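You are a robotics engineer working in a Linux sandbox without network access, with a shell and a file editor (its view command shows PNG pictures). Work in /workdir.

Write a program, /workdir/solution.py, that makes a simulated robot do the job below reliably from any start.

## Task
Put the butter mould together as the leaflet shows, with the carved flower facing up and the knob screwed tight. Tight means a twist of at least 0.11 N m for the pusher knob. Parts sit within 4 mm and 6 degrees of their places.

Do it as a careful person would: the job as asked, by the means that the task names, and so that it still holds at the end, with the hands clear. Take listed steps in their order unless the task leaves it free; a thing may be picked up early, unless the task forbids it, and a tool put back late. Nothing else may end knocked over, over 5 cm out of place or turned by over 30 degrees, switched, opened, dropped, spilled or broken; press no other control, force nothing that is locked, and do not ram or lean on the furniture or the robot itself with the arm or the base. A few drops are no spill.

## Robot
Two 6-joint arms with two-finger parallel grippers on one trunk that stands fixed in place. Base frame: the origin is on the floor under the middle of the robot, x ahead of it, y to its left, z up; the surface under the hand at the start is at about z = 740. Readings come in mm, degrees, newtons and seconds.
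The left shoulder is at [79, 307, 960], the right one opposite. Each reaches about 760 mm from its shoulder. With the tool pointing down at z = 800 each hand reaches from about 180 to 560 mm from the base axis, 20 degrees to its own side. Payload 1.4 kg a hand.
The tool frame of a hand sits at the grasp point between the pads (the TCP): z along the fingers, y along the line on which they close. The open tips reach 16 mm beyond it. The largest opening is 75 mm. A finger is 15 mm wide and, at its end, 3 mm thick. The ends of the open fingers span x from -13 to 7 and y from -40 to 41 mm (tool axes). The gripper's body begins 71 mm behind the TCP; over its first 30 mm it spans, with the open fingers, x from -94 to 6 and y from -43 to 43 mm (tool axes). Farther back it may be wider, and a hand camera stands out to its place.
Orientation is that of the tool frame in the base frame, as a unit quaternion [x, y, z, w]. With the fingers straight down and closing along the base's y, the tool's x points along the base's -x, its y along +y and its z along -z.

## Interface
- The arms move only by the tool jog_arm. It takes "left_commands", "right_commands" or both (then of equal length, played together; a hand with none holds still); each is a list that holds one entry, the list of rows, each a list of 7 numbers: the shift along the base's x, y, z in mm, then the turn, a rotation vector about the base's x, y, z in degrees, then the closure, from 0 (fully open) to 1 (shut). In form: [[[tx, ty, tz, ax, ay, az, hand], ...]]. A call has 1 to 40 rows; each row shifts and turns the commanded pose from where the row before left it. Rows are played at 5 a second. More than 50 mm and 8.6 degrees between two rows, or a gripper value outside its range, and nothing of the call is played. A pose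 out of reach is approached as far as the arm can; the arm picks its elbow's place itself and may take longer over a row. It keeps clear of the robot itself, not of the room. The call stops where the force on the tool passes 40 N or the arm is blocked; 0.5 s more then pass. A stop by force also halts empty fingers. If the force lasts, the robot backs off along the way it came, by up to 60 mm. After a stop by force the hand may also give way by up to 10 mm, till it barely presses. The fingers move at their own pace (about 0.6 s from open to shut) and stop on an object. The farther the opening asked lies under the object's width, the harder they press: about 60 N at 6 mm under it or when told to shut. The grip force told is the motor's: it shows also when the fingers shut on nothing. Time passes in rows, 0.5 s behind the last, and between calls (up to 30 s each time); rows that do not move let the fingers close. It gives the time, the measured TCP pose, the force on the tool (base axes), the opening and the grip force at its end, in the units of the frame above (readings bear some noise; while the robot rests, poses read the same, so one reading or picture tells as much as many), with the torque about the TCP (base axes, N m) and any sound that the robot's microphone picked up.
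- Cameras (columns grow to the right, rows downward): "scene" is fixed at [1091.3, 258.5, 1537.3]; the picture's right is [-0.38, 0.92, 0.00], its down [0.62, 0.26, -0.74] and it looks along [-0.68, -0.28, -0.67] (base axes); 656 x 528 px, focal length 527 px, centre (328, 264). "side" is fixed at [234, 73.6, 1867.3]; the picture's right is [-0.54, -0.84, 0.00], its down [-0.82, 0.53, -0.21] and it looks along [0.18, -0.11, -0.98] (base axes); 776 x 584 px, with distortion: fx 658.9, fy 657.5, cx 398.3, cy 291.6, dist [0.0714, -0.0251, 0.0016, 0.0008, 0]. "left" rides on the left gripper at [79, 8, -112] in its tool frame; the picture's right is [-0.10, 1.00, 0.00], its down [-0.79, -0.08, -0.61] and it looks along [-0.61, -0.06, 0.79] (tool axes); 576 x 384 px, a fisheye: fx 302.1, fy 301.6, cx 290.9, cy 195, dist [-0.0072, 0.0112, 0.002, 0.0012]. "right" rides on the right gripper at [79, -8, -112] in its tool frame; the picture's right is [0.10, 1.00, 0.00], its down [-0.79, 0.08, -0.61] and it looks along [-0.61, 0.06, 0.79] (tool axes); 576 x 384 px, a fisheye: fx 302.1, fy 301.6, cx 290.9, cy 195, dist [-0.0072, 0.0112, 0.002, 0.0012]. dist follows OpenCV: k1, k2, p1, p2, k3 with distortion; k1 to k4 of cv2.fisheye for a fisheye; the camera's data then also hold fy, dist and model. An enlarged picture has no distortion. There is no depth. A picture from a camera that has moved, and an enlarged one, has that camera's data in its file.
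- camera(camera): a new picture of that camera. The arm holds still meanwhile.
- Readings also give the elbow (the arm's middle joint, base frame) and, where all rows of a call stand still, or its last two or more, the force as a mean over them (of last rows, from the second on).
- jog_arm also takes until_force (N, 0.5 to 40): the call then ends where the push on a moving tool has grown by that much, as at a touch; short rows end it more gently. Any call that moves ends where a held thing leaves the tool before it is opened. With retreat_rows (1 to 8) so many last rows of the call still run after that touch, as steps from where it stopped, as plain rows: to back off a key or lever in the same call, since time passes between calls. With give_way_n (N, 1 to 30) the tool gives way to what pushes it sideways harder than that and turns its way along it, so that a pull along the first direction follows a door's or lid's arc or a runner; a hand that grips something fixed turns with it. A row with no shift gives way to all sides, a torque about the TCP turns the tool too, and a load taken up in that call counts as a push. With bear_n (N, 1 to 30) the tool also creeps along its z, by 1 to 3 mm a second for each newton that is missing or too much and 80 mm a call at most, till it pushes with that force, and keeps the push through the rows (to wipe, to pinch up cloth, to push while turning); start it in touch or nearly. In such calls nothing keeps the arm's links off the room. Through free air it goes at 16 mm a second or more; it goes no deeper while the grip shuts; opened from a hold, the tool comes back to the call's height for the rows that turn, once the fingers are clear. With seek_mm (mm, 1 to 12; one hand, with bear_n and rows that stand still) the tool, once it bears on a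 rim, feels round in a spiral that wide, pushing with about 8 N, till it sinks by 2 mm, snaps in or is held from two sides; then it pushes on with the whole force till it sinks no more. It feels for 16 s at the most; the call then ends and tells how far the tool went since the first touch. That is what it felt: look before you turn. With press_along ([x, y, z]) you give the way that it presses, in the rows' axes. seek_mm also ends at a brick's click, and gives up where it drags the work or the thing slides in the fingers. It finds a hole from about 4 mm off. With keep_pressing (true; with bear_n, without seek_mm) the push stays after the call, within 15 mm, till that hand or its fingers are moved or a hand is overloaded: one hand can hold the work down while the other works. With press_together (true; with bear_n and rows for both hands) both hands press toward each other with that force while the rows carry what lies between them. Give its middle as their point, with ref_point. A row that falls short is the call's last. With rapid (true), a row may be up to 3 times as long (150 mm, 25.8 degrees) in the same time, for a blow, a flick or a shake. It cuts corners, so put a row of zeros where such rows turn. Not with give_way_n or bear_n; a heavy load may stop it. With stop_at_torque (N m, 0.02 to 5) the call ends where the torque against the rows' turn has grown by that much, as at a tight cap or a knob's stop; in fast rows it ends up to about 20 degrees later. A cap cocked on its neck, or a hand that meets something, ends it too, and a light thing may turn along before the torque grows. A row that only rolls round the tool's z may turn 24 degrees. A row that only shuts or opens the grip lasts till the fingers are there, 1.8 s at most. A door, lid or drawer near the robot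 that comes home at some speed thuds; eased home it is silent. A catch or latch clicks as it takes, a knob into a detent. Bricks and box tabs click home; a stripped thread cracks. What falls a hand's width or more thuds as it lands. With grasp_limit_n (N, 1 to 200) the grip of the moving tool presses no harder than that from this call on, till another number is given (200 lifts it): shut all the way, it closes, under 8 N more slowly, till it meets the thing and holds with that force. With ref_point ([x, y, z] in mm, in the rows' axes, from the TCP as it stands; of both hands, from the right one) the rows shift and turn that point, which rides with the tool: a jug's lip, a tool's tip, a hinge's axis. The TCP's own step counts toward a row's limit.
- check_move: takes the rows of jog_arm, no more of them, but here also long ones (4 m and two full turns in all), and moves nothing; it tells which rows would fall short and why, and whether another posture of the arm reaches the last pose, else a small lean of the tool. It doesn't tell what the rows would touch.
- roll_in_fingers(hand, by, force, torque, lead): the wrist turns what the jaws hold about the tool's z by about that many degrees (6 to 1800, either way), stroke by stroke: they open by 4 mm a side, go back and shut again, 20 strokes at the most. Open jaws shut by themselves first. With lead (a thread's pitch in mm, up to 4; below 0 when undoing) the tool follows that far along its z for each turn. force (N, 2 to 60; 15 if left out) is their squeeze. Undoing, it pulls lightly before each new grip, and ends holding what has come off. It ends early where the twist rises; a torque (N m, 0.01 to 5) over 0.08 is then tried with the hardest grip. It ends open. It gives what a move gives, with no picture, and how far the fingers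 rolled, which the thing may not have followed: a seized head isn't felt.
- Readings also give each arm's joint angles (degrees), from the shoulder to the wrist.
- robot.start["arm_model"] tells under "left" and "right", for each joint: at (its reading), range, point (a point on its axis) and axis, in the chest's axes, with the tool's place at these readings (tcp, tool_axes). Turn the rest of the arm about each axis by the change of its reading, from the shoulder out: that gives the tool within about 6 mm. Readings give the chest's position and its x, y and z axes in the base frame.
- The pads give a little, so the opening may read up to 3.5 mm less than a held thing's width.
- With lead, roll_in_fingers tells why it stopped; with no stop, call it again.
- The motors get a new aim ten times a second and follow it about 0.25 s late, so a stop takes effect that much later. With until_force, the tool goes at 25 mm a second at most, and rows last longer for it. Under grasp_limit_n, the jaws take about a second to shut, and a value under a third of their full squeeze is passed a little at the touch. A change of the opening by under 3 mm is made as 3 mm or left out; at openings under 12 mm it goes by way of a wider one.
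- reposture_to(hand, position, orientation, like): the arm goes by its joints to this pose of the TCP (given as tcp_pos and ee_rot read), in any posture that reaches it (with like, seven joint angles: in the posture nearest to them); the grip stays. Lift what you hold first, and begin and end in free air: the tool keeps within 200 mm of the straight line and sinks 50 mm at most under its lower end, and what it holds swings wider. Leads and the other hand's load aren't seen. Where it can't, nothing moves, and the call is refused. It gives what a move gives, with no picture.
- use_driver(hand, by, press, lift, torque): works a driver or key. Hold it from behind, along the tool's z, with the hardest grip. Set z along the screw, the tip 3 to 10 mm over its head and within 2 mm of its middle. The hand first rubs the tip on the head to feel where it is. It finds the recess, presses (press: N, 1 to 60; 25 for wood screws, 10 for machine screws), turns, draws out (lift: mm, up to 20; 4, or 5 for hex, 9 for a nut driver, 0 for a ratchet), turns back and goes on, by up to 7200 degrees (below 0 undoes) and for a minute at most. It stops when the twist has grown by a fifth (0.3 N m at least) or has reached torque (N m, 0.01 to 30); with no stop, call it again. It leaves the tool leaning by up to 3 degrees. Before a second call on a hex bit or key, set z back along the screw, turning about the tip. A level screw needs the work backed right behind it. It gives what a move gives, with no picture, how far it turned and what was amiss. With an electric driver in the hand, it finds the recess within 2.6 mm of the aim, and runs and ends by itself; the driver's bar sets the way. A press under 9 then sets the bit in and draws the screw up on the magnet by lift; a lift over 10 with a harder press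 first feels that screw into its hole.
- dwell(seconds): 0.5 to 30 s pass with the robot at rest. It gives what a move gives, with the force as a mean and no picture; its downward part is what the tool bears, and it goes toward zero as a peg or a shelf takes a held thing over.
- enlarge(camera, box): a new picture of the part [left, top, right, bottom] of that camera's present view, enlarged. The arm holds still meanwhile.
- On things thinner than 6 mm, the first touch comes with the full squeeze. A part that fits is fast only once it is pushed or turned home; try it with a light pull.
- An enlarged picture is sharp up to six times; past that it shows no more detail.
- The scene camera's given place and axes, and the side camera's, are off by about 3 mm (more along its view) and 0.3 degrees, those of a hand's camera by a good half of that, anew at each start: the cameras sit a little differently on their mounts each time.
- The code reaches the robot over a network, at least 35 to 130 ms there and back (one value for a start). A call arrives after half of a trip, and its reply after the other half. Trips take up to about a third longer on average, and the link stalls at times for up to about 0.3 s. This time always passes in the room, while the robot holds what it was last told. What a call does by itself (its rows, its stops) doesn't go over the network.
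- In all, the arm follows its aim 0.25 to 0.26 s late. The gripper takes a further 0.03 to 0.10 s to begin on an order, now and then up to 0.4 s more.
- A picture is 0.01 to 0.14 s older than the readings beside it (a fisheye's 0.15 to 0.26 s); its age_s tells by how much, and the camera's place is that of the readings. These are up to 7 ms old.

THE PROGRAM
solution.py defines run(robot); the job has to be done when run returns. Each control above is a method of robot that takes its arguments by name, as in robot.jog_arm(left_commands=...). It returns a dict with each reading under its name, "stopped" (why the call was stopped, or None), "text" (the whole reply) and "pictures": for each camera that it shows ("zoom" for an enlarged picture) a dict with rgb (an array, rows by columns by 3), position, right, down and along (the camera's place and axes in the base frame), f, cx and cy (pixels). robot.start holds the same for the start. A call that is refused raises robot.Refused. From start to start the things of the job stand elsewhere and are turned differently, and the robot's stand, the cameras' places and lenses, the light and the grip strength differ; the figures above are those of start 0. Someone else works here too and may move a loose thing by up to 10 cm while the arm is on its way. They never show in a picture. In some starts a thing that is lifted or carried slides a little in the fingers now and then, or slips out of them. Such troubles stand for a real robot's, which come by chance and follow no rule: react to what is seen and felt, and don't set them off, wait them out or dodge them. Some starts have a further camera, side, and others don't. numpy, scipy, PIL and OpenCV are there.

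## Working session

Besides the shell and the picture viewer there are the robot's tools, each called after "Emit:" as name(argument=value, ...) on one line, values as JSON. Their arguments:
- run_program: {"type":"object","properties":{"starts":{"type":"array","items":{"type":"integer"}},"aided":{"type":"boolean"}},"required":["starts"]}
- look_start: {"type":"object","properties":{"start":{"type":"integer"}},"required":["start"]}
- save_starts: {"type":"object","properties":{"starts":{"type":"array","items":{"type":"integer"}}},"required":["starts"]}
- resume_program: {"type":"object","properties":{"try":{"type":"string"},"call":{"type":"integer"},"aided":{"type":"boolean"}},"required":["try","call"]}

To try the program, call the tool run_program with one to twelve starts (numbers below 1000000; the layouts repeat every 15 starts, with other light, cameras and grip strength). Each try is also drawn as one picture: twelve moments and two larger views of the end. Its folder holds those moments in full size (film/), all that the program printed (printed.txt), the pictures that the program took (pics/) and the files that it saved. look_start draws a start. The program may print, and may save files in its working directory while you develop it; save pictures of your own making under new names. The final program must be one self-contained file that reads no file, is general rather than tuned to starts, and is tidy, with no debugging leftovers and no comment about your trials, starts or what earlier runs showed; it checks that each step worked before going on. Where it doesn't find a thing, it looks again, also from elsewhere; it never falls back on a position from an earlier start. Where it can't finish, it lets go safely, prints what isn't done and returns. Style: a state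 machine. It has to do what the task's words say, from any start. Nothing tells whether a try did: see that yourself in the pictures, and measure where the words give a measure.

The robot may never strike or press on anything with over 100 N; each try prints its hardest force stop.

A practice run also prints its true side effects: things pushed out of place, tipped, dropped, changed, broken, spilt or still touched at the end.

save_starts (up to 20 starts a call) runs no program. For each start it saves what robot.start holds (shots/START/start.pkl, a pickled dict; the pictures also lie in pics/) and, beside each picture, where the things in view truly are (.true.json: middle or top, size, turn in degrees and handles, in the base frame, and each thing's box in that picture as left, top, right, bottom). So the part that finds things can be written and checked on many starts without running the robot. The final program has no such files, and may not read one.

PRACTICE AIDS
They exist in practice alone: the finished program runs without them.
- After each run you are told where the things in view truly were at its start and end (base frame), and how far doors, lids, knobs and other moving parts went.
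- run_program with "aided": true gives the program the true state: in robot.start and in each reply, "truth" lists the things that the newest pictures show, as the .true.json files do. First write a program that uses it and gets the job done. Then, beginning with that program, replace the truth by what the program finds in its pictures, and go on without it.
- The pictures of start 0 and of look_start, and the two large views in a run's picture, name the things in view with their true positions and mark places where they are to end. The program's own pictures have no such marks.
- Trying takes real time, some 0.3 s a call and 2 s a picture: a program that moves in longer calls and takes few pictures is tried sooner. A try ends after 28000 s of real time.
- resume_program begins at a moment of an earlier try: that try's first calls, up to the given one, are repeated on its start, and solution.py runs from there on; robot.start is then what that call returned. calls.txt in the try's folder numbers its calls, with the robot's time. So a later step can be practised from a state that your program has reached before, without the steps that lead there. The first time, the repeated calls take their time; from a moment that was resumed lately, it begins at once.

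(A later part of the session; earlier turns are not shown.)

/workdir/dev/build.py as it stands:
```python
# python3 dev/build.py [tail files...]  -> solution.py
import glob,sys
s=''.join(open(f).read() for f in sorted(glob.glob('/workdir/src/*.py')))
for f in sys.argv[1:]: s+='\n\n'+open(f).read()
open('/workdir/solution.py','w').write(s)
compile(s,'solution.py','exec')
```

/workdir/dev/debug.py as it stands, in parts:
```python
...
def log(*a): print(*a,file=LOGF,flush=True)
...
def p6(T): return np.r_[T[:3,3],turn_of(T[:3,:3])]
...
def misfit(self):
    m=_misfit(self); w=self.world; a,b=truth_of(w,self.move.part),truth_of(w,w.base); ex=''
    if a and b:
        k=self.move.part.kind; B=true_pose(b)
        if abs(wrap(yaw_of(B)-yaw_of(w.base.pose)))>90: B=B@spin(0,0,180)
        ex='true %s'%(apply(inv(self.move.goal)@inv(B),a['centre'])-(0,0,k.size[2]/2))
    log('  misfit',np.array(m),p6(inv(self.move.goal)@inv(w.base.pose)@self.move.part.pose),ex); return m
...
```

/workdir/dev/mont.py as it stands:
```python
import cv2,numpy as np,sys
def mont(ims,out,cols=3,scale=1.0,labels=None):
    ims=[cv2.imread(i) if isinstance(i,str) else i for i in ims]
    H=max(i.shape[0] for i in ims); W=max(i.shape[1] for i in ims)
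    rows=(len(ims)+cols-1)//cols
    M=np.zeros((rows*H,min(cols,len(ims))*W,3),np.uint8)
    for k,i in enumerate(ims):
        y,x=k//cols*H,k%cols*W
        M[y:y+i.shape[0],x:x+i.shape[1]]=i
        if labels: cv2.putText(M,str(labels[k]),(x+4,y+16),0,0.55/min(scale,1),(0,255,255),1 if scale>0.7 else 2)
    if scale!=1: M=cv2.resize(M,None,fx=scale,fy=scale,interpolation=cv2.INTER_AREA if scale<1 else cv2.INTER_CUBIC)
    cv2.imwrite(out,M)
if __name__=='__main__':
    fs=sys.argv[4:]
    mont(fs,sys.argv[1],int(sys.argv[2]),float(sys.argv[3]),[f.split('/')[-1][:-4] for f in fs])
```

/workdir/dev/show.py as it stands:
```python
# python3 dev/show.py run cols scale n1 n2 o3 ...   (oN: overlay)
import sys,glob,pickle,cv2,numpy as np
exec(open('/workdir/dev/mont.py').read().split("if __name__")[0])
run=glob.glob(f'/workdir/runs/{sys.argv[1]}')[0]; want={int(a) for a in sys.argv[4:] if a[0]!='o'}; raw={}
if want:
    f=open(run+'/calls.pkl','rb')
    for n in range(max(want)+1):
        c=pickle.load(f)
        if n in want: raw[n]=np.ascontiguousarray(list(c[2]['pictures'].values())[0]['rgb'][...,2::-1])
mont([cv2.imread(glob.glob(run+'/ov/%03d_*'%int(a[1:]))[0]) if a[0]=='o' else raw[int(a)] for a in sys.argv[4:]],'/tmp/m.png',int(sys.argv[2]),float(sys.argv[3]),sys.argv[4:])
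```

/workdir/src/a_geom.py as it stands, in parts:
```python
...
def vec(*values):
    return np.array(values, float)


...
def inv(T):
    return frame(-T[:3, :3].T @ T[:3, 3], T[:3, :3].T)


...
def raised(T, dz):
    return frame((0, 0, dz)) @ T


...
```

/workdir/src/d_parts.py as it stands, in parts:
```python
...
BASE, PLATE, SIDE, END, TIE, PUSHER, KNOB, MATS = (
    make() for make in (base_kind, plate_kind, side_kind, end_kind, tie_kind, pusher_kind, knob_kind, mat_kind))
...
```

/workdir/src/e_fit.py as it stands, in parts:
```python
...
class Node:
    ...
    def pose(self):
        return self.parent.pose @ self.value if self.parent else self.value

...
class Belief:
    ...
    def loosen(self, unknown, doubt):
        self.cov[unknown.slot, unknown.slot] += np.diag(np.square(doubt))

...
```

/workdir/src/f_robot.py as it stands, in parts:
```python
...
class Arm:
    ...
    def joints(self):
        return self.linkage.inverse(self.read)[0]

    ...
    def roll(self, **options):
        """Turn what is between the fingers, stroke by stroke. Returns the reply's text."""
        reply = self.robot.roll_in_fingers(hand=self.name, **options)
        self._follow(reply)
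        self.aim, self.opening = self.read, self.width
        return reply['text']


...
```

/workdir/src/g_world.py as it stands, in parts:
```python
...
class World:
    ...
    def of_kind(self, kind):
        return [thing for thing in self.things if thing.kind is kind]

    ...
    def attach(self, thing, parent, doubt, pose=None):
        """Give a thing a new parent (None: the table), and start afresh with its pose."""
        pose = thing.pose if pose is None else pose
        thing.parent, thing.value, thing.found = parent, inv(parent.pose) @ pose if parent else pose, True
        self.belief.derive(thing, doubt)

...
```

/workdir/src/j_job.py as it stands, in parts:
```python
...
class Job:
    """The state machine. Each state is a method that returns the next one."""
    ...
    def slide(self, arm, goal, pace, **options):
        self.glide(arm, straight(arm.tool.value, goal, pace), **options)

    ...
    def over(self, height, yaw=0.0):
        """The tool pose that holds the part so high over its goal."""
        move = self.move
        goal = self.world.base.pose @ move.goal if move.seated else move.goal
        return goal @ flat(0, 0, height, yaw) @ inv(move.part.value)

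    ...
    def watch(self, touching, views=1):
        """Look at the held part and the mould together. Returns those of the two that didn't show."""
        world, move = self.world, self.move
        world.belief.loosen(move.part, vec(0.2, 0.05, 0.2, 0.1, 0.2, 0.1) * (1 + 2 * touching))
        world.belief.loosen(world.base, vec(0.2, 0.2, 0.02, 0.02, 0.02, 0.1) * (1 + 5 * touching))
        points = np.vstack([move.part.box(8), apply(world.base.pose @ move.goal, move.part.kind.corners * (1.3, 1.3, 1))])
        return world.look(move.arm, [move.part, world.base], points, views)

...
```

```bash
cd /workdir; grep -v "^     @" runs/013_start10/log.txt | grep -vE "^(left|right|chest|clock)" | cut -c1-420
```

```text
   #315 jog_arm r 5 rows [-0.   0.2 -6.5 -0.3 -0.1  0.2]  t 494.0 p [352.4, -190.4, 876.3] F [-0.6, -1.0, 4.3] w 40.3 56.8  
  misfit [8.3 0.4 0.2] [ 0.3  0.2  8.3  0.2  0.  -0.2] true [0.  0.  9.5]
    T butter mould base [352.0, -179.0, 790.0] 90.0 0
    T butter pusher [351.0, -179.0, 814.0] -91.0 0
    T pusher knob [352.0, -179.0, 866.0] 24.0 0
    J [ 28.1  21.4 103.9  59.1  91.2 -58.9] moment [0.24, -0.03, 0.0]
   #318 jog_arm r 26 rows [   2.1   12.3   -3.3   -9.1   -8.6 -179.5] {'bear_n': 4} t 502.2 p [353.7, -177.9, 871.3] F [-2.9, -3.0, 3.5] w 40.3 56.3  
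  misfit [8.3 1.  0.3] [   0.9    0.5    8.3    0.4    0.3 -179.8] true [1.  1.  8.5]
    T butter mould base [352.0, -179.0, 790.0] 90.0 0
    T butter pusher [351.0, -178.0, 814.0] -92.0 0
    T pusher knob [351.0, -178.0, 865.0] -156.0 0
    J [ 15.5  15.1 112.6  56.4  90.9 108. ] moment [0.0, -0.04, 0.05]
   #321 jog_arm r 4 rows [0. 0. 0. 0. 0. 0.]  t 506.3 p [353.8, -177.6, 870.9] F [-0.9, -1.1, 1.7] w 54.4 0.1  
   #322 jog_arm r 27 rows [ -2.  -12.1   6.4   9.6   6.  179.7]  t 512.3 p [353.6, -190.0, 874.5] F [1.9, 0.6, -1.4] w 54.4 0.1  
  misfit [7.5 1.4 0.3] [   1.1    0.8    7.5    0.4    0.2 -179.9] true [1.  1.  8.5]
    T butter mould base [352.0, -179.0, 790.0] 90.0 0
    T butter pusher [351.0, -178.0, 814.0] -92.0 0
    T pusher knob [351.0, -178.0, 865.0] -156.0 0
    J [ 27.7  21.6 103.9  58.7  90.6 -59.1] moment [0.01, 0.04, -0.05]
   centre [  -1.6    2.1   24.  -179.8    0.7    0.5]
   #325 jog_arm r 3 rows [-3.2  0.3  3.3 -0.5 -0.1  0.1]  t 516.1 p [351.9, -189.6, 877.3] F [2.1, 1.4, -0.1] w 54.4 0.0  
   #326 roll_in_fingers r 0 rows  {'hand': 'right', 'by': 180, 'force': 15, 'torque': 0.17, 'lead': 1.25} t 550.8 p [354.9, -188.0, 876.7] F [0.8, -0.8, -0.2] w 40.0 15.2 the arm has no room for the strokes fingers rolled: 173.0 strokes: 5 stopped: the arm has no room for the strokes
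fingers rolled: 173.0
strokes: 5
stopped: the arm has no room for the strokes
  misfit [8.3 1.  0.9] [  -0.9   -0.5    8.3    1.4    0.2 -179.9] true [-2.   0.   8.5]
    T butter mould base [352.0, -179.0, 790.0] 90.0 0
    T butter pusher [352.0, -181.0, 814.0] -92.0 0
    T pusher knob [352.0, -181.0, 865.0] 34.0 0
    J [ 14.7  12.2 114.7  56.6  91.8 117.8] moment [-0.03, -0.01, 0.0]
  misfit [8.2 1.2 0.9] [  -1.1   -0.6    8.2    1.3    0.2 -179.9] true [-2.   0.   8.5]
    T butter mould base [352.0, -179.0, 790.0] 90.0 0
    T butter pusher [352.0, -181.0, 814.0] -92.0 0
    T pusher knob [352.0, -181.0, 865.0] 34.0 0
    J [ 14.7  12.2 114.7  56.6  91.8 117.8] moment [-0.03, -0.01, 0.0]
   centre [   6.    -0.6   30.9  -15.5 -178.4   -1.6]
   #331 jog_arm r 40 rows [  -1.4   -4.3    0.5   -9.    -8.6 -157.7]  t 556.9 p [355.0, -188.1, 876.7] F [1.0, 0.2, 0.8] w 40.3 4.9  
   #332 jog_arm r 5 rows [ -0.8   0.9   0.2  -0.5  -0.6 -11.8]  t 557.7 p [355.2, -189.0, 876.9] F [-0.8, 2.4, 0.0] w 40.3 5.2  
   #333 roll_in_fingers r 0 rows  {'hand': 'right', 'by': 720, 'force': 15, 'torque': 0.17, 'lead': 1.25} t 586.1 p [355.0, -194.1, 876.7] F [2.9, 1.9, -0.1] w 40.7 14.2 the arm has no room for the strokes fingers rolled: 16.0 strokes: 3 stopped: the arm has no room for the strokes
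fingers rolled: 16.0
strokes: 3
stopped: the arm has no room for the strokes
  misfit [8.2 2.9 1. ] [  -2.4   -1.6    8.2    1.6    0.5 -179.9] true [-3.  -1.   8.5]
    T butter mould base [352.0, -179.0, 790.0] 90.0 0
    T butter pusher [353.0, -182.0, 814.0] -92.0 1
    T pusher knob [353.0, -182.0, 865.0] 21.0 1
    J [ 13.2  11.4 115.8  55.8  91.1 117.7] moment [-0.07, -0.01, 0.0]
  misfit [8.  3.2 1.1] [  -2.7   -1.7    8.     1.7    0.6 -179.9] true [-3.  -1.   8.5]
    T butter mould base [352.0, -179.0, 790.0] 90.0 0
    T butter pusher [353.0, -182.0, 814.0] -92.0 1
    T pusher knob [353.0, -182.0, 865.0] 21.0 1
    J [ 13.2  11.4 115.8  55.8  91.1 117.7] moment [-0.07, -0.01, 0.0]
   centre [  10.3   -0.5   30.9  -17.6 -178.9   -2.3]
   #338 jog_arm r 40 rows [  -1.1   -0.4    0.6   -8.8   -7.5 -156.5]  t 591.8 p [354.9, -194.5, 876.9] F [-0.6, -0.2, 0.3] w 40.7 12.0  
   #339 jog_arm r 5 rows [ -0.7   1.2   0.2  -0.5  -0.5 -11.8]  t 592.5 p [355.0, -194.8, 876.9] F [0.8, 1.0, -0.2] w 40.7 12.0  
   #340 roll_in_fingers r 0 rows  {'hand': 'right', 'by': 1800, 'force': 15, 'torque': 0.17, 'lead': 1.25} t 657.5 p [351.8, -194.1, 864.9] F [2.1, 0.5, 0.6] w 74.5 0.0  fingers rolled: 3.0 strokes: 3
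fingers rolled: 3.0
strokes: 3
  misfit [7.5 2.8 0.7] [  -2.6    1.     7.5    1.2   -0.  -179.9] true [-3.   2.   7.5]
    T butter mould base [352.0, -179.0, 790.0] 90.0 0
    T butter pusher [350.0, -182.0, 814.0] -91.0 0
    T pusher knob [350.0, -182.0, 864.0] 21.0 0
    J [ 13.2  11.6 118.5  52.3  91.  116.1] moment [-0.05, -0.01, 0.05]
  misfit [7.5 2.8 0.6] [  -2.6    1.     7.5    1.    -0.1 -179.9] true [-3.   2.   7.5]
    T butter mould base [352.0, -179.0, 790.0] 90.0 0
    T butter pusher [350.0, -182.0, 814.0] -91.0 0
    T pusher knob [350.0, -182.0, 864.0] 21.0 0
    J [ 13.2  11.6 118.5  52.3  91.  116.1] moment [-0.05, -0.01, 0.05]
   centre [ 11.   -0.2  19.8  15.9 179.1   2.2]
   #345 jog_arm r 40 rows [  -0.7   -0.    11.1   -8.4   -7.2 -157.8]  t 663.3 p [352.3, -195.5, 864.5] F [2.4, 0.6, -0.4] w 74.5 0.0  
   #346 jog_arm r 5 rows [ -0.7   1.3   1.   -0.5  -0.5 -11.8]  t 664.1 p [350.7, -197.3, 863.8] F [2.9, 0.9, 0.2] w 74.5 0.0  
   #347 roll_in_fingers r 0 rows  {'hand': 'right', 'by': 1800, 'force': 15, 'torque': 0.17, 'lead': 1.25} t 693.0 p [353.2, -201.2, 865.3] F [-0.5, 0.3, 0.4] w 37.1 15.2 the arm has no room for the strokes fingers rolled: 3.0 strokes: 3 stopped: the arm has no room for the strokes
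fingers rolled: 3.0
strokes: 3
stopped: the arm has no room for the strokes
  misfit [8.6 2.8 1.3] [  -2.6   -1.1    8.6    1.7    1.1 -179.8] true [-3.  -1.   8.5]
    T butter mould base [352.0, -179.0, 790.0] 90.0 0
    T butter pusher [352.0, -182.0, 815.0] -91.0 2
    T pusher knob [353.0, -182.0, 865.0] 21.0 2
    J [ 12.   11.4 118.7  52.6  91.  117.8] moment [-0.03, 0.01, 0.02]
  misfit [8.4 3.  1.4] [  -2.8   -1.1    8.4    1.6    1.6 -179.8] true [-3.  -1.   8.5]
    T butter mould base [352.0, -179.0, 790.0] 90.0 0
    T butter pusher [352.0, -182.0, 815.0] -91.0 2
    T pusher knob [353.0, -182.0, 865.0] 21.0 2
    J [ 12.   11.4 118.7  52.6  91.  117.8] moment [-0.03, 0.01, 0.02]
   centre [ 17.4  -1.2  19.8  19.8 178.6   3.8]
   #352 jog_arm r 40 rows [  -0.3    6.8   11.9   -8.7   -7.4 -158.9]  t 699.0 p [353.1, -202.0, 865.8] F [-0.7, 1.5, -0.9] w 37.1 13.6  
   #353 jog_arm r 4 rows [-0.4  1.2  0.7 -0.3 -0.3 -8. ]  t 699.8 p [352.9, -202.1, 865.6] F [2.8, 2.7, 0.7] w 37.1 12.8  
   #354 roll_in_fingers r 0 rows  {'hand': 'right', 'by': 1800, 'force': 15, 'torque': 0.17, 'lead': 1.25} t 719.2 p [350.9, -206.9, 861.4] F [2.4, 0.3, -0.4] w 0.0 0.5 the grip shut on nothing fingers rolled: 0.0 strokes: 0 stopped: the grip shut on nothing
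fingers rolled: 0.0
strokes: 0
stopped: the grip shut on nothing
  misfit [7.6 3.1 0.5] [   2.7   -1.5    7.6    0.4    0.7 -179.8] true [ 3.  -1.   8.5]
    T butter mould base [352.0, -179.0, 790.0] 90.0 0
    T butter pusher [353.0, -176.0, 814.0] -90.0 0
    T pusher knob [353.0, -176.0, 865.0] 23.0 0
    J [ 11.2  11.1 120.   51.7  91.3 117.7] moment [0.02, 0.0, -0.04]
```

```bash
cd /workdir && cat > dev/exp5.py <<'EOF'
RESUME=('012_start10','314')
def tr(self):
    for t in self.world.robot.last_truth:
        if t['name'] in('pusher knob','butter pusher','butter mould base'): log('    T',t['name'],t['centre'],t['yaw'],t['tilt'])
    log('    J',self.move.arm.joints(),'moment',self.move.arm.reply and self.move.arm.reply[self.move.arm.name+'_moment'])
def screw(self):
    move,world=self.move,self.world; arm=move.arm
    pusher=world.of_kind(PUSHER)[0]
    def see():
        world.belief.loosen(pusher,(1,1,0,0,0,0.5)); self.watch(True,1); self.misfit(); tr(self)
    self.slide(arm, self.over(8), 3); see()
    for by,kw in ((30,{}),(30,dict(lead=1.25)),(80,dict(lead=1.25)),(400,dict(lead=1.25,torque=0.17))):
        if not arm.load: world.belief.loosen(move.part,(1,1,2,0,0,0))
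        text=arm.roll(by=by,force=15,**kw)
        if arm.load: world.attach(move.part,world.base,vec(1,1,1,0.5,0.5,0.1),world.base.pose@raised(move.goal,8)); arm.load=None
        see()
        log('   centre',p6(inv(arm.tool.pose)@move.part.pose))
        if arm.joints()[5]>110: break
Job.screw=screw
EOF
python3 dev/build.py dev/debug.py dev/exp5.py
```

```text
(no output)
```

Emit:
resume_program(try="012_start10", call=314, aided=true)

```text
start 10: the program ran to its end; ended at 550 s after 10 calls; force stops 0; side effects: mould knob is still touched; picture: runs/014_start10/film.png
truly, at the start (base frame, mm): butter mould base middle [351.0, -179.0, 790.0], turned 89.0 degrees; carved flower plate middle [497.0, 66.0, 758.0], turned -164.0 degrees; grooved side board middle [556.0, 246.0, 779.0], turned 159.0 degrees; end board middle [479.0, -360.0, 779.0], turned -92.0 degrees; tie bar middle [641.0, -314.0, 756.0], turned 152.0 degrees; grooved side board middle [533.0, 174.0, 779.0], turned -5.0 degrees; end board middle [477.0, -430.0, 779.0], turned -92.0 degrees; tie bar middle [564.0, -497.0, 756.0], turned -45.0 degrees; butter pusher middle [441.0, -533.0, 785.0], turned -54.0 degrees; pusher knob middle [661.0, -543.0, 767.0], turned -74.0 degrees; mould fittings board middle [566.0, -463.0, 750.0], turned -92.0 degrees; yellow t-shirt middle [621.0, 468.0, 772.0], its own corners (two of the hem, then the upper outer ends) [[625.0, 389.0, 741.0], [617.0, 461.0, 741.0], [719.0, 517.0, 741.0], [544.0, 413.0, 741.0]], the middle of its top edge [643.0, 552.0, 745.0], 21% lying open; mould parts board middle [567.0, 162.0, 744.0], turned -93.0 degrees
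truly, at the end (base frame, mm): butter mould base middle [352.0, -179.0, 790.0], turned 90.0 degrees; grooved side board middle [388.0, -180.0, 790.0], turned 90.0 degrees; end board middle [351.0, -242.0, 790.0], turned -91.0 degrees; tie bar middle [352.0, -260.0, 827.0], turned 89.0 degrees; grooved side board middle [316.0, -179.0, 790.0], turned -91.0 degrees; end board middle [353.0, -118.0, 790.0], turned -90.0 degrees; tie bar middle [353.0, -100.0, 827.0], turned -90.0 degrees; butter pusher middle [352.0, -181.0, 814.0], turned -92.0 degrees; pusher knob middle [352.0, -181.0, 865.0], turned -144.0 degrees; mould fittings board middle [566.0, -463.0, 750.0], turned -92.0 degrees; mould parts board middle [567.0, 162.0, 744.0], turned -93.0 degrees
```

```bash
cd /workdir; grep -v "^     @" runs/014_start10/log.txt | cut -c1-420
```

```text
   #315 jog_arm r 5 rows [-0.   0.2 -6.5 -0.3 -0.1  0.2]  t 494.0 p [352.5, -190.2, 876.2] F [0.4, -0.1, 3.2] w 40.3 56.8  
  misfit [8.2 0.3 0.2] [ 0.3  0.2  8.2  0.2 -0.  -0.2] true [0.  0.  9.5]
    T butter mould base [352.0, -179.0, 790.0] 90.0 0
    T butter pusher [351.0, -179.0, 814.0] -91.0 0
    T pusher knob [352.0, -179.0, 866.0] 24.0 0
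    J [ 28.1  21.4 103.9  59.1  91.2 -58.9] moment [0.2, -0.03, 0.05]
   #317 roll_in_fingers r 0 rows  {'hand': 'right', 'by': 30, 'force': 15} t 500.5 p [352.6, -190.6, 876.0] F [-1.1, -0.8, 1.4] w 61.9 0.1  fingers rolled: 30.0 strokes: 1
  misfit [8.5 0.6 0.2] [-0.2 -0.6  8.5  0.1 -0.2 -0. ] true [0.  0.  9.5]
    T butter mould base [352.0, -179.0, 790.0] 90.0 0
    T butter pusher [352.0, -179.0, 814.0] -91.0 0
    T pusher knob [352.0, -179.0, 866.0] -6.0 0
    J [ 25.5  24.6  99.5  60.2  91.5 -31.5] moment [0.02, 0.02, 0.04]
   centre [ -1.9   1.9  24.9  46.  173.6  -0. ]
   #319 roll_in_fingers r 0 rows  {'hand': 'right', 'by': 30, 'force': 15, 'lead': 1.25} t 508.1 p [352.0, -189.5, 875.1] F [0.2, 0.1, 0.1] w 62.1 0.1  fingers rolled: 30.0 strokes: 1
  misfit [8.2 2.3 0.3] [-1.9 -1.3  8.2  0.2 -0.2 -0. ] true [-2.   0.   8.5]
    T butter mould base [352.0, -179.0, 790.0] 90.0 0
    T butter pusher [352.0, -181.0, 814.0] -91.0 0
    T pusher knob [352.0, -181.0, 865.0] -35.0 0
    J [22.3 26.3 97.3 60.8 91.6 -4.9] moment [0.02, 0.05, 0.0]
   centre [ -0.7   2.4  23.9  89.1 155.7  -0.3]
   #321 roll_in_fingers r 0 rows  {'hand': 'right', 'by': 80, 'force': 15, 'lead': 1.25} t 517.8 p [353.6, -187.4, 874.6] F [3.3, 1.0, -0.4] w 62.1 0.0  fingers rolled: 80.0 strokes: 2
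  misfit [7.8 2.3 0.4] [-2.  -1.1  7.8  0.3  0.3 -0. ] true [-3.   0.   8.5]
    T butter mould base [352.0, -179.0, 790.0] 90.0 0
    T butter pusher [352.0, -182.0, 814.0] -91.0 0
    T pusher knob [352.0, -182.0, 865.0] -114.0 0
    J [ 14.6  20.1 105.4  58.3  91.9  67.5] moment [0.05, -0.03, 0.05]
   centre [  3.1   1.7  25.8 169.1  61.6  -1.5]
   #323 roll_in_fingers r 0 rows  {'hand': 'right', 'by': 400, 'force': 15, 'lead': 1.25, 'torque': 0.17} t 550.1 p [355.2, -190.9, 873.5] F [2.1, 1.5, 0.8] w 40.0 15.6 the arm has no room for the strokes fingers rolled: 33.0 strokes: 4 stopped: the arm has no room for the strokes
  misfit [7.8 1.7 0.3] [-1.5 -0.7  7.8  0.3 -0.  -0. ] true [-2.   0.   8.5]
    T butter mould base [352.0, -179.0, 790.0] 90.0 0
    T butter pusher [352.0, -181.0, 814.0] -92.0 1
    T pusher knob [352.0, -181.0, 865.0] -144.0 1
    J [ 14.5  12.6 114.9  56.2  92.4 117.5] moment [-0.06, -0.03, 0.03]
   centre [   7.6   -0.6   27.2 -178.3   15.4    2.3]
```

```bash
cd /workdir && ls runs | tail -5 && for s in 10 11; do grep "base b" runs/012_start$s/log.txt | awk '{print $2,$5}' | grep -v none | awk '{a[$1]=a[$1]" "substr($2,3)} END{for(k in a)print k,a[k]}'; grep "== approach" runs/012_start$s/log.txt | cut -c1-130; done; python3 dev/show.py 012_start11 3 0.9 o300 o301 o303 o305 o283 o284 2>&1 | tail -1; ls runs/012_start11/ov | tail -45 | tr '\n' ' '
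```

```text
011_start9
012_start10
012_start11
013_start10
014_start10
side  68 71 66 67 76 80 66 77 75 74 57
left  69 77 74 82 78 79 83 84 86 84 78 83 80 78 81 80 79 73
scene  76 74 75 75 71 74 77 76 77 77 73 66 64 73 76 74 71 73 66 65 67 64 62 64 62 63
right  73 77 79 77 77 78 78 79 77 79 77 77 75 75 66 71 75 77 78 78 78 79 80 78 77 77 71 68 80 79 80 79 77 85 85 73 72 81 76 76 74 71 74 80 82 81 72 69 67 67 72 68 69 63 71 75 78 70 67 72 64 58 47 51
== approach fitted=0 n=8 real=45 ('flower plate', 'left', 'yaw180 tilt-28 sh0 z21 skew0', 'seat', array([0., 0., 0.]))
== approach fitted=0 n=15 real=82 ('flower plate', 'right', 'yaw180 tilt-28 sh0 z21 skew0', 'seat', array([  0.,   0., 180.]))
== approach fitted=0 n=23 real=108 ('flower plate', 'left', 'yaw180 tilt-28 sh-10 z21 skew0', 'seat', array([0., 0., 0.]))
== approach fitted=1 n=46 real=172 ('side board', 'left', 'yaw180 tilt-28 sh0 z47 skew0', 'seat', array([  0., -36.,   0.]))
== approach fitted=2 n=70 real=246 ('side board', 'left', 'yaw-0 tilt-42 sh0 z47 skew0', 'seat', array([  0.,  36., 180.]))
== approach fitted=3 n=96 real=365 ('end board', 'right', 'yaw180 tilt-20 sh0 z53 skew0', 'seat', array([-61.5,   0. ,  90. ]))
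== approach fitted=4 n=142 real=528 ('end board', 'right', 'yaw180 tilt-20 sh0 z53 skew0', 'seat', array([61.5,  0. , 90. ]))
== approach fitted=5 n=201 real=722 ('tie bar', 'right', 'yaw180 tilt-42 sh0 z20 skew0', 'seat', array([-80.,   0.,  90.]))
== approach fitted=6 n=225 real=794 ('tie bar', 'right', 'yaw180 tilt-42 sh0 z20 skew-15', 'seat', array([80.,  0., 90.]))
== approach fitted=7 n=252 real=871 ('pusher', 'right', 'yaw90 tilt-0 sh0 z48 skew0', 'seat', array([  0.,   0., 180.]))
== approach fitted=8 n=277 real=957 ('knob', 'right', 'yaw165 tilt-47 sh0 z27 skew0', 'spot', array([320.,  40.,  60.]))
== approach fitted=8 n=297 real=1018 ('knob', 'right', 'yaw180 tilt-0 sh0 z27 skew0', 'seat', array([  0.,   0., 180.]))
side  79 55 54 52 51 45 58 62
left  72 74 71 76 74 78 77 77 78 78 77 77 74 74 74 75 73 75 76 77 80 79 80 75 74 77 78 79 79 79 75 75 78 78 79 80 79 75 73 76 75 78 79 79 72
scene  67 67 77 80 76 77 75 77 79 78 77 79 78 77 78 78 77 76 82 73 72 49 67 61 71 72 73 69 70 71 70 63 48 51 48 44 41 57
right  70 70 70 69 66 61 58 62 67 65 67 65 56 59 59 67 69 71 72 72 70 69 66 69 70 65 72 69 67 67 66 71 70 69 75 58 60 40 36 57 59 48
== approach fitted=0 n=8 real=47 ('flower plate', 'left', 'yaw-0 tilt-10 sh0 z21 skew0', 'seat', array([  0.,   0., 180.]))
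== approach fitted=0 n=23 real=102 ('flower plate', 'left', 'yaw-0 tilt-20 sh0 z21 skew0', 'seat', array([  0.,   0., 180.]))
== approach fitted=1 n=45 real=165 ('side board', 'left', 'yaw-0 tilt-10 sh0 z47 skew0', 'seat', array([  0.,  36., 180.]))
== approach fitted=2 n=73 real=255 ('side board', 'left', 'yaw-0 tilt28 sh-24 z48 skew0', 'seat', array([  0., -36.,   0.]))
== approach fitted=3 n=161 real=598 ('end board', 'right', 'yaw180 tilt-20 sh0 z53 skew0', 'seat', array([-61.5,   0. ,  90. ]))
== approach fitted=4 n=190 real=697 ('end board', 'right', 'yaw180 tilt-20 sh0 z53 skew0', 'seat', array([61.5,  0. , 90. ]))
== approach fitted=5 n=218 real=794 ('tie bar', 'right', 'yaw180 tilt-0 sh0 z19 skew0', 'seat', array([80.,  0., 90.]))
== approach fitted=6 n=244 real=867 ('tie bar', 'right', 'yaw180 tilt-20 sh0 z20 skew0', 'seat', array([-80.,   0.,  90.]))
== approach fitted=7 n=266 real=940 ('pusher', 'right', 'yaw90 tilt-0 sh0 z48 skew0', 'seat', array([  0.,   0., 180.]))
== approach fitted=8 n=291 real=1031 ('knob', 'right', 'yaw-120 tilt-0 sh0 z27 skew0', 'seat', array([ 0.,  0., 30.]))
IndexError: list index out of range
263_right.jpg 266_right.jpg 268_right.jpg 270_right.jpg 272_right.jpg 275_right.jpg 277_right.jpg 278_scene.jpg 280_right.jpg 281_scene.jpg 283_right.jpg 284_scene.jpg 286_right.jpg 288_right.jpg 291_right.jpg 293_right.jpg 295_right.jpg 297_right.jpg 300_right.jpg 302_right.jpg 303_scene.jpg 305_right.jpg 306_scene.jpg 308_right.jpg 309_scene.jpg 310_side.jpg 312_right.jpg 313_scene.jpg 314_side.jpg 316_right.jpg 317_scene.jpg 318_side.jpg 320_right.jpg 321_scene.jpg 322_side.jpg 324_right.jpg 325_scene.jpg 326_side.jpg 328_right.jpg 329_scene.jpg 330_side.jpg 333_right.jpg 334_scene.jpg 335_side.jpg 337_side.jpg 
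```

```bash
cd /workdir && awk '/== approach fitted=2/{p=1} /== approach fitted=3/{p=0} p' runs/012_start11/log.txt | grep -v "^     @" | cut -c1-175
```

```text
== approach fitted=2 n=73 real=255 ('side board', 'left', 'yaw-0 tilt28 sh-24 z48 skew0', 'seat', array([  0., -36.,   0.]))
   #74 jog_arm l 19 rows [283.7 274.8  32.7 -30.3  25.7  92.1]  t 131.7 p [589.8, 171.5, 886.7] F [0.5, 0.2, 2.1] w 33.5 0.1  
== grasp fitted=2 n=75 real=265 
   #76 jog_arm l 6 rows [  1.4  -2.1 -50.9  -0.1   1.1  -0.2]  t 134.1 p [591.9, 169.2, 836.4] F [-1.2, 0.4, 2.2] w 33.5 0.1  
   #78 jog_arm l 6 rows [ -0.9   0.8 -39.5  -0.1   0.1  -0.7]  t 136.2 p [591.4, 170.3, 795.0] F [-6.2, -0.6, 0.7] w 33.5 0.2  
   #80 jog_arm l 4 rows [0. 0. 0. 0. 0. 0.]  t 138.2 p [591.1, 169.2, 795.1] F [3.7, 0.4, -0.7] w 15.4 56.0  
== lift fitted=2 n=80 real=281 
   #81 jog_arm l 5 rows [ 0.3 -0.  27.7 -0.  -0.2  0. ]  t 139.8 p [590.9, 170.4, 818.8] F [7.0, 0.2, -2.6] w 15.4 55.5  
== carry fitted=2 n=82 real=287 
   #83 jog_arm l 40 rows [-271.8 -266.7  143.3   52.7  -49.1 -235.5]  t 149.6 p [316.8, -97.6, 964.0] F [-3.3, 9.3, -4.0] w 15.4 55.8  
   #84 jog_arm l 10 rows [-30.  -75.  -56.6  11.1  -4.1 -29.7]  t 152.2 p [286.8, -170.4, 907.5] F [-1.3, 7.1, -2.6] w 15.4 55.5  
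== align fitted=2 n=86 real=322 
  misfit [103.7   6.8   1.5] [ -6.8  -0.1 103.7   1.5  -0.   -0.3] true [ -6.6  -0.6 104.5]
   #87 jog_arm l 5 rows [  6.6   1.5 -18.   -1.6  -0.1   0.3]  t 155.3 p [293.9, -168.7, 886.7] F [1.6, -8.2, -1.0] w 15.4 56.0  
  misfit [82.   1.7  0.7] [ 1.   1.4 82.   0.6 -0.4  0.1] true [ 0.6  1.9 82.5]
   #90 jog_arm l 6 rows [-0.7 -0.7  1.4 -0.4  0.4 -0.1]  t 158.5 p [294.3, -169.7, 890.3] F [0.9, -5.3, -0.9] w 15.4 56.5  
  misfit [85.6  1.4  0.2] [ 1.2 -0.5 85.6 -0.1  0.   0.1] true [ 0.5 -0.1 86.5]
   #92 jog_arm l 6 rows [-1.2  0.3 -0.1  0.2 -0.3 -0.2]  t 161.0 p [292.2, -169.7, 889.4] F [1.1, -5.7, -0.4] w 15.4 56.6  
  misfit [84.7  1.3  0.3] [ 1.1  0.7 84.7  0.3 -0.1 -0. ] true [ 0.6  0.9 85.5]
   #94 jog_arm l 6 rows [-1.5 -0.5 -0.2 -0.5  0.3  0.3]  t 163.4 p [291.9, -169.5, 889.1] F [0.8, -5.4, -1.1] w 15.4 55.9  
  misfit [84.6  0.8  0.2] [-0.   0.8 84.6 -0.1  0.1 -0. ] true [-0.4  0.9 85.5]
== insert fitted=2 n=96 real=358 
   #97 jog_arm l 5 rows [  0.6  -0.8 -11.2   0.2  -0.4   0. ]  t 166.4 p [291.6, -170.9, 880.8] F [-0.2, -0.1, 0.0] w 15.4 55.2  
  misfit [76.9  1.   0.5] [ 0.4 -0.9 76.9 -0.5  0.2 -0. ] true [ 0.5 -0.1 77.5]
   #99 jog_arm l 9 rows [ -0.5   0.3 -34.2   0.6  -0.2   0. ]  t 169.6 p [290.2, -171.4, 845.8] F [-0.4, 0.3, 0.9] w 15.4 56.6  
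  misfit [42.1  1.   0.4] [-0.3 -0.6 42.1 -0.4  0.2  0.2] true [-0.5 -0.1 42.5]
   #101 jog_arm l 11 rows [  0.3   0.1 -44.    0.6  -0.2  -0.5]  t 172.5 p [291.0, -171.5, 813.3] F [-0.2, 2.9, 2.4] w 15.4 56.2  
  misfit [9.8 0.9 0.3] [ 0.7 -0.5  9.8 -0.  -0.3 -0. ] true [ 0.5 -0.1 10.5]
   #103 jog_arm l 5 rows [-0.5 -0.1 -0.2  0.1  0.7  0. ]  t 174.8 p [290.9, -171.7, 813.2] F [0.1, 0.4, 1.6] w 15.4 56.1  
  misfit [10.   0.2  0.7] [ 0.2  0.  10.   0.7  0.1 -0. ] true [ 0.5 -0.1 10.5]
   #106 jog_arm l 5 rows [ 0.1 -0.3 -0.7 -0.6 -0.5 -0. ]  t 178.1 p [291.0, -171.8, 812.4] F [2.1, -6.9, 3.6] w 15.4 56.7  
  misfit [8.7 0.5 0.6] [ 0.5  0.1  8.7  0.5 -0.3 -0.1] true [-0.5 -0.1  9.5]
== align fitted=2 n=108 real=406 
  misfit [8.7 0.5 0.6] [ 0.5  0.1  8.7  0.5 -0.3 -0.1] true [-0.5 -0.1  9.5]
   #109 jog_arm l 15 rows [ 0.2  0.4 87.2 -0.1  0.4  0.1]  t 183.2 p [291.8, -170.7, 899.2] F [0.2, -1.3, -0.3] w 15.4 55.9  
  misfit [95.4  1.1  0.3] [-0.6 -0.7 95.4  0.2 -0.3 -0.2] true [-1.5  0.  95.5]
   #112 jog_arm l 6 rows [  1.2   1.2 -10.3  -0.4   0.3   0.6]  t 186.4 p [292.7, -169.3, 887.5] F [1.3, -4.5, -1.2] w 15.4 55.5  
  misfit [83.   1.1  0.2] [-1.   0.3 83.   0.   0.2 -0. ] true [-1.4  1.  83.5]
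== insert fitted=2 n=113 real=428 
   #114 jog_arm l 5 rows [ 1.4 -0.1 -9.6  0.1 -0.4  0. ]  t 188.7 p [293.4, -169.6, 876.2] F [1.5, -8.7, -0.9] w 15.4 56.1  
  misfit [71.4  0.7  0.3] [-0.6  0.2 71.4  0.2  0.2  0.1] true [-1.4  1.  71.5]
   #116 jog_arm l 8 rows [  0.5  -0.5 -28.8   0.   -0.2  -0.5]  t 191.6 p [293.9, -170.3, 849.2] F [0.5, -2.6, 0.4] w 15.4 56.2  
  misfit [45.1  1.1  0.5] [ 0.4 -1.  45.1 -0.5  0.1 -0.1] true [-0.5 -0.1 45.5]
   #118 jog_arm l 12 rows [ -0.6   0.3 -47.    0.6  -0.    0.1]  t 194.9 p [292.7, -171.0, 810.0] F [-0.1, -0.2, 4.4] w 15.4 55.8  
  misfit [7.1 1.1 0.8] [ 0.6 -0.7  7.1 -0.7 -0.1 -0.1] true [0.6 0.9 7.5]
   #120 jog_arm l 4 rows [-1.8 -0.8 -0.1  0.1  0.2  0.2]  t 197.1 p [291.7, -171.9, 810.2] F [-0.7, 7.1, 1.8] w 15.4 55.7  
  misfit [7.4 0.5 0.2] [ 0.1 -0.4  7.4  0.   0.2 -0.1] true [ 0.5 -0.1  7.5]
   #123 jog_arm l 4 rows [-0.7 -0.7 -1.  -0.7 -0.4 -0.1]  t 200.1 p [292.0, -172.1, 811.0] F [0.8, -3.4, 0.3] w 15.4 55.9  
  misfit [8.  0.8 0.5] [-0.1 -0.6  8.  -0.   0.4 -0.1] true [ 0.5 -0.1  7.5]
== align fitted=2 n=125 real=472 
  misfit [8.  0.8 0.5] [-0.1 -0.6  8.  -0.   0.4 -0.1] true [ 0.5 -0.1  7.5]
   #126 jog_arm l 15 rows [ 0.5  0.7 86.6 -0.1 -0.3  0.1]  t 205.2 p [292.2, -171.1, 896.1] F [-0.9, -2.8, -1.4] w 15.4 55.5  
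  misfit [92.6  1.2  0.5] [-0.8 -0.9 92.6 -0.5 -0.2  0. ] true [-0.5 -0.1 92.5]
   #129 jog_arm l 6 rows [ 0.8  0.4 -8.1  0.6  0.5 -0.3]  t 208.4 p [292.3, -170.1, 888.2] F [-0.2, -2.4, -0.3] w 15.4 55.9  
  misfit [84.4  1.   0.1] [-0.9  0.2 84.4  0.1  0.  -0.2] true [-0.5 -0.1 84.5]
== insert fitted=2 n=130 real=487 
   #131 jog_arm l 5 rows [  0.8   0.1 -11.6  -0.3  -0.1   0.6]  t 210.7 p [293.4, -170.5, 877.6] F [-1.4, 7.7, -1.3] w 15.4 56.0  
  misfit [73.9  1.1  0.3] [-0.5 -0.9 73.9 -0.3  0.   0.1] true [-0.5 -0.1 74.5]
   #133 jog_arm l 9 rows [  0.5   0.6 -31.2   0.3  -0.   -0.1]  t 213.8 p [293.8, -170.2, 845.9] F [-1.7, 6.2, -1.0] w 15.4 55.7  
  misfit [42.2  0.4  0.6] [-0.3 -0.2 42.2 -0.6 -0.   0.1] true [-0.4  0.9 42.5]
   #135 jog_arm l 11 rows [  0.3  -0.3 -44.    0.7   0.1  -0. ]  t 217.3 p [294.4, -170.5, 807.7] F [-0.7, 4.7, 5.5] w 15.4 56.1  
  misfit [5.2 0.6 0.4] [ 0.5 -0.3  5.2 -0.4  0.   0.1] true [0.6 0.9 5.5]
   #137 jog_arm l 4 rows [ 0.  -0.8  0.3  0.  -0.1 -0.1]  t 219.4 p [294.1, -170.9, 807.6] F [-0.1, 3.1, 5.7] w 15.4 56.5  
  misfit [5.  0.5 0.3] [ 0.4  0.3  5.   0.3 -0.1  0. ] true [0.6 0.9 5.5]
   #140 jog_arm l 4 rows [-0.9  0.1 -1.1 -0.5  0.3 -0.1]  t 222.5 p [294.0, -171.5, 806.9] F [-1.3, 6.2, 1.9] w 15.4 56.2  
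  misfit [3.7 0.6 0.3] [ 0.2 -0.3  3.7 -0.3  0.1 -0.2] true [-0.1  0.9  3.5]
== align fitted=2 n=142 real=527 
  misfit [3.7 0.6 0.3] [ 0.2 -0.3  3.7 -0.3  0.1 -0.2] true [-0.1  0.9  3.5]
   #143 jog_arm l 15 rows [ 0.2  0.2 87.1 -0.1 -0.3  0.1]  t 227.6 p [293.8, -169.9, 887.6] F [1.9, -8.0, -1.0] w 15.4 55.7  
  misfit [83.   2.   0.5] [-0.9  1.2 83.   0.5 -0.3 -0.4] true [-0.4  0.9 83.5]
   #146 jog_arm l 6 rows [ 1.7 -0.6  2.1 -0.5  0.2  0.5]  t 230.8 p [296.1, -171.7, 894.4] F [-0.4, 0.6, 0.3] w 15.4 56.6  
  misfit [90.5  2.6  0.3] [-0.  -2.2 90.5 -0.3 -0.1 -0.3] true [ 0.3 -2.1 91.5]
   #148 jog_arm l 6 rows [-0.1  1.9 -5.4  0.3  0.1  0.3]  t 233.3 p [296.1, -169.0, 886.4] F [0.9, -5.1, -1.4] w 15.4 55.5  
  misfit [82.   1.2  0.1] [-0.4  0.9 82.   0.1  0.1 -0.2] true [-0.4  0.9 82.5]
   #150 jog_arm l 6 rows [ 0.4 -0.9  3.5  0.  -0.4  0.1]  t 235.8 p [295.9, -170.0, 891.5] F [0.0, -2.4, -0.1] w 15.4 55.8  
  misfit [87.5  0.6  0.2] [-0.5 -0.1 87.5  0.  -0.2  0.1] true [-0.5 -0.1 87.5]
== insert fitted=2 n=152 real=567 
   #153 jog_arm l 5 rows [  0.6  -0.1 -15.    0.1   0.5  -0.4]  t 238.8 p [296.9, -169.8, 876.4] F [1.0, -2.5, -0.2] w 15.4 56.6  
  misfit [72.3  0.9  0.3] [ 0.3 -0.6 72.3 -0.3  0.1  0.2] true [ 0.5 -0.1 72.5]
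   #155 jog_arm l 8 rows [  0.1   0.4 -29.1   0.4  -0.4  -0.1]  t 241.8 p [296.0, -170.6, 847.3] F [-1.3, 5.5, -0.3] w 15.4 55.8  
  misfit [43.3  0.7  0.3] [ 0.6 -0.2 43.3 -0.2  0.2  0.2] true [ 0.6  0.9 43.5]
   #157 jog_arm l 11 rows [ -0.8  -0.2 -45.3   0.3  -0.2  -0.2]  t 245.3 p [297.7, -170.9, 806.6] F [-2.7, 8.6, 3.3] w 15.4 55.6  
  misfit [0.4 1.4 1. ] [ 0.2 -1.1  0.4 -0.7  0.8 -0.2] true [-0.1 -0.1  0.5]
== release fitted=2 n=158 real=588 
   #159 jog_arm l 4 rows [0. 0. 0. 0. 0. 0.]  t 247.4 p [297.8, -171.4, 806.3] F [-0.8, 2.1, 1.8] w 23.5 0.1  
   #160 jog_arm l 7 rows [-0.1 -0.1 47.6 -0.1 -0.   0. ]  t 249.4 p [297.9, -170.7, 848.4] F [0.7, -0.8, -2.6] w 23.5 0.2  
== choose fitted=3 n=161 real=594 
```

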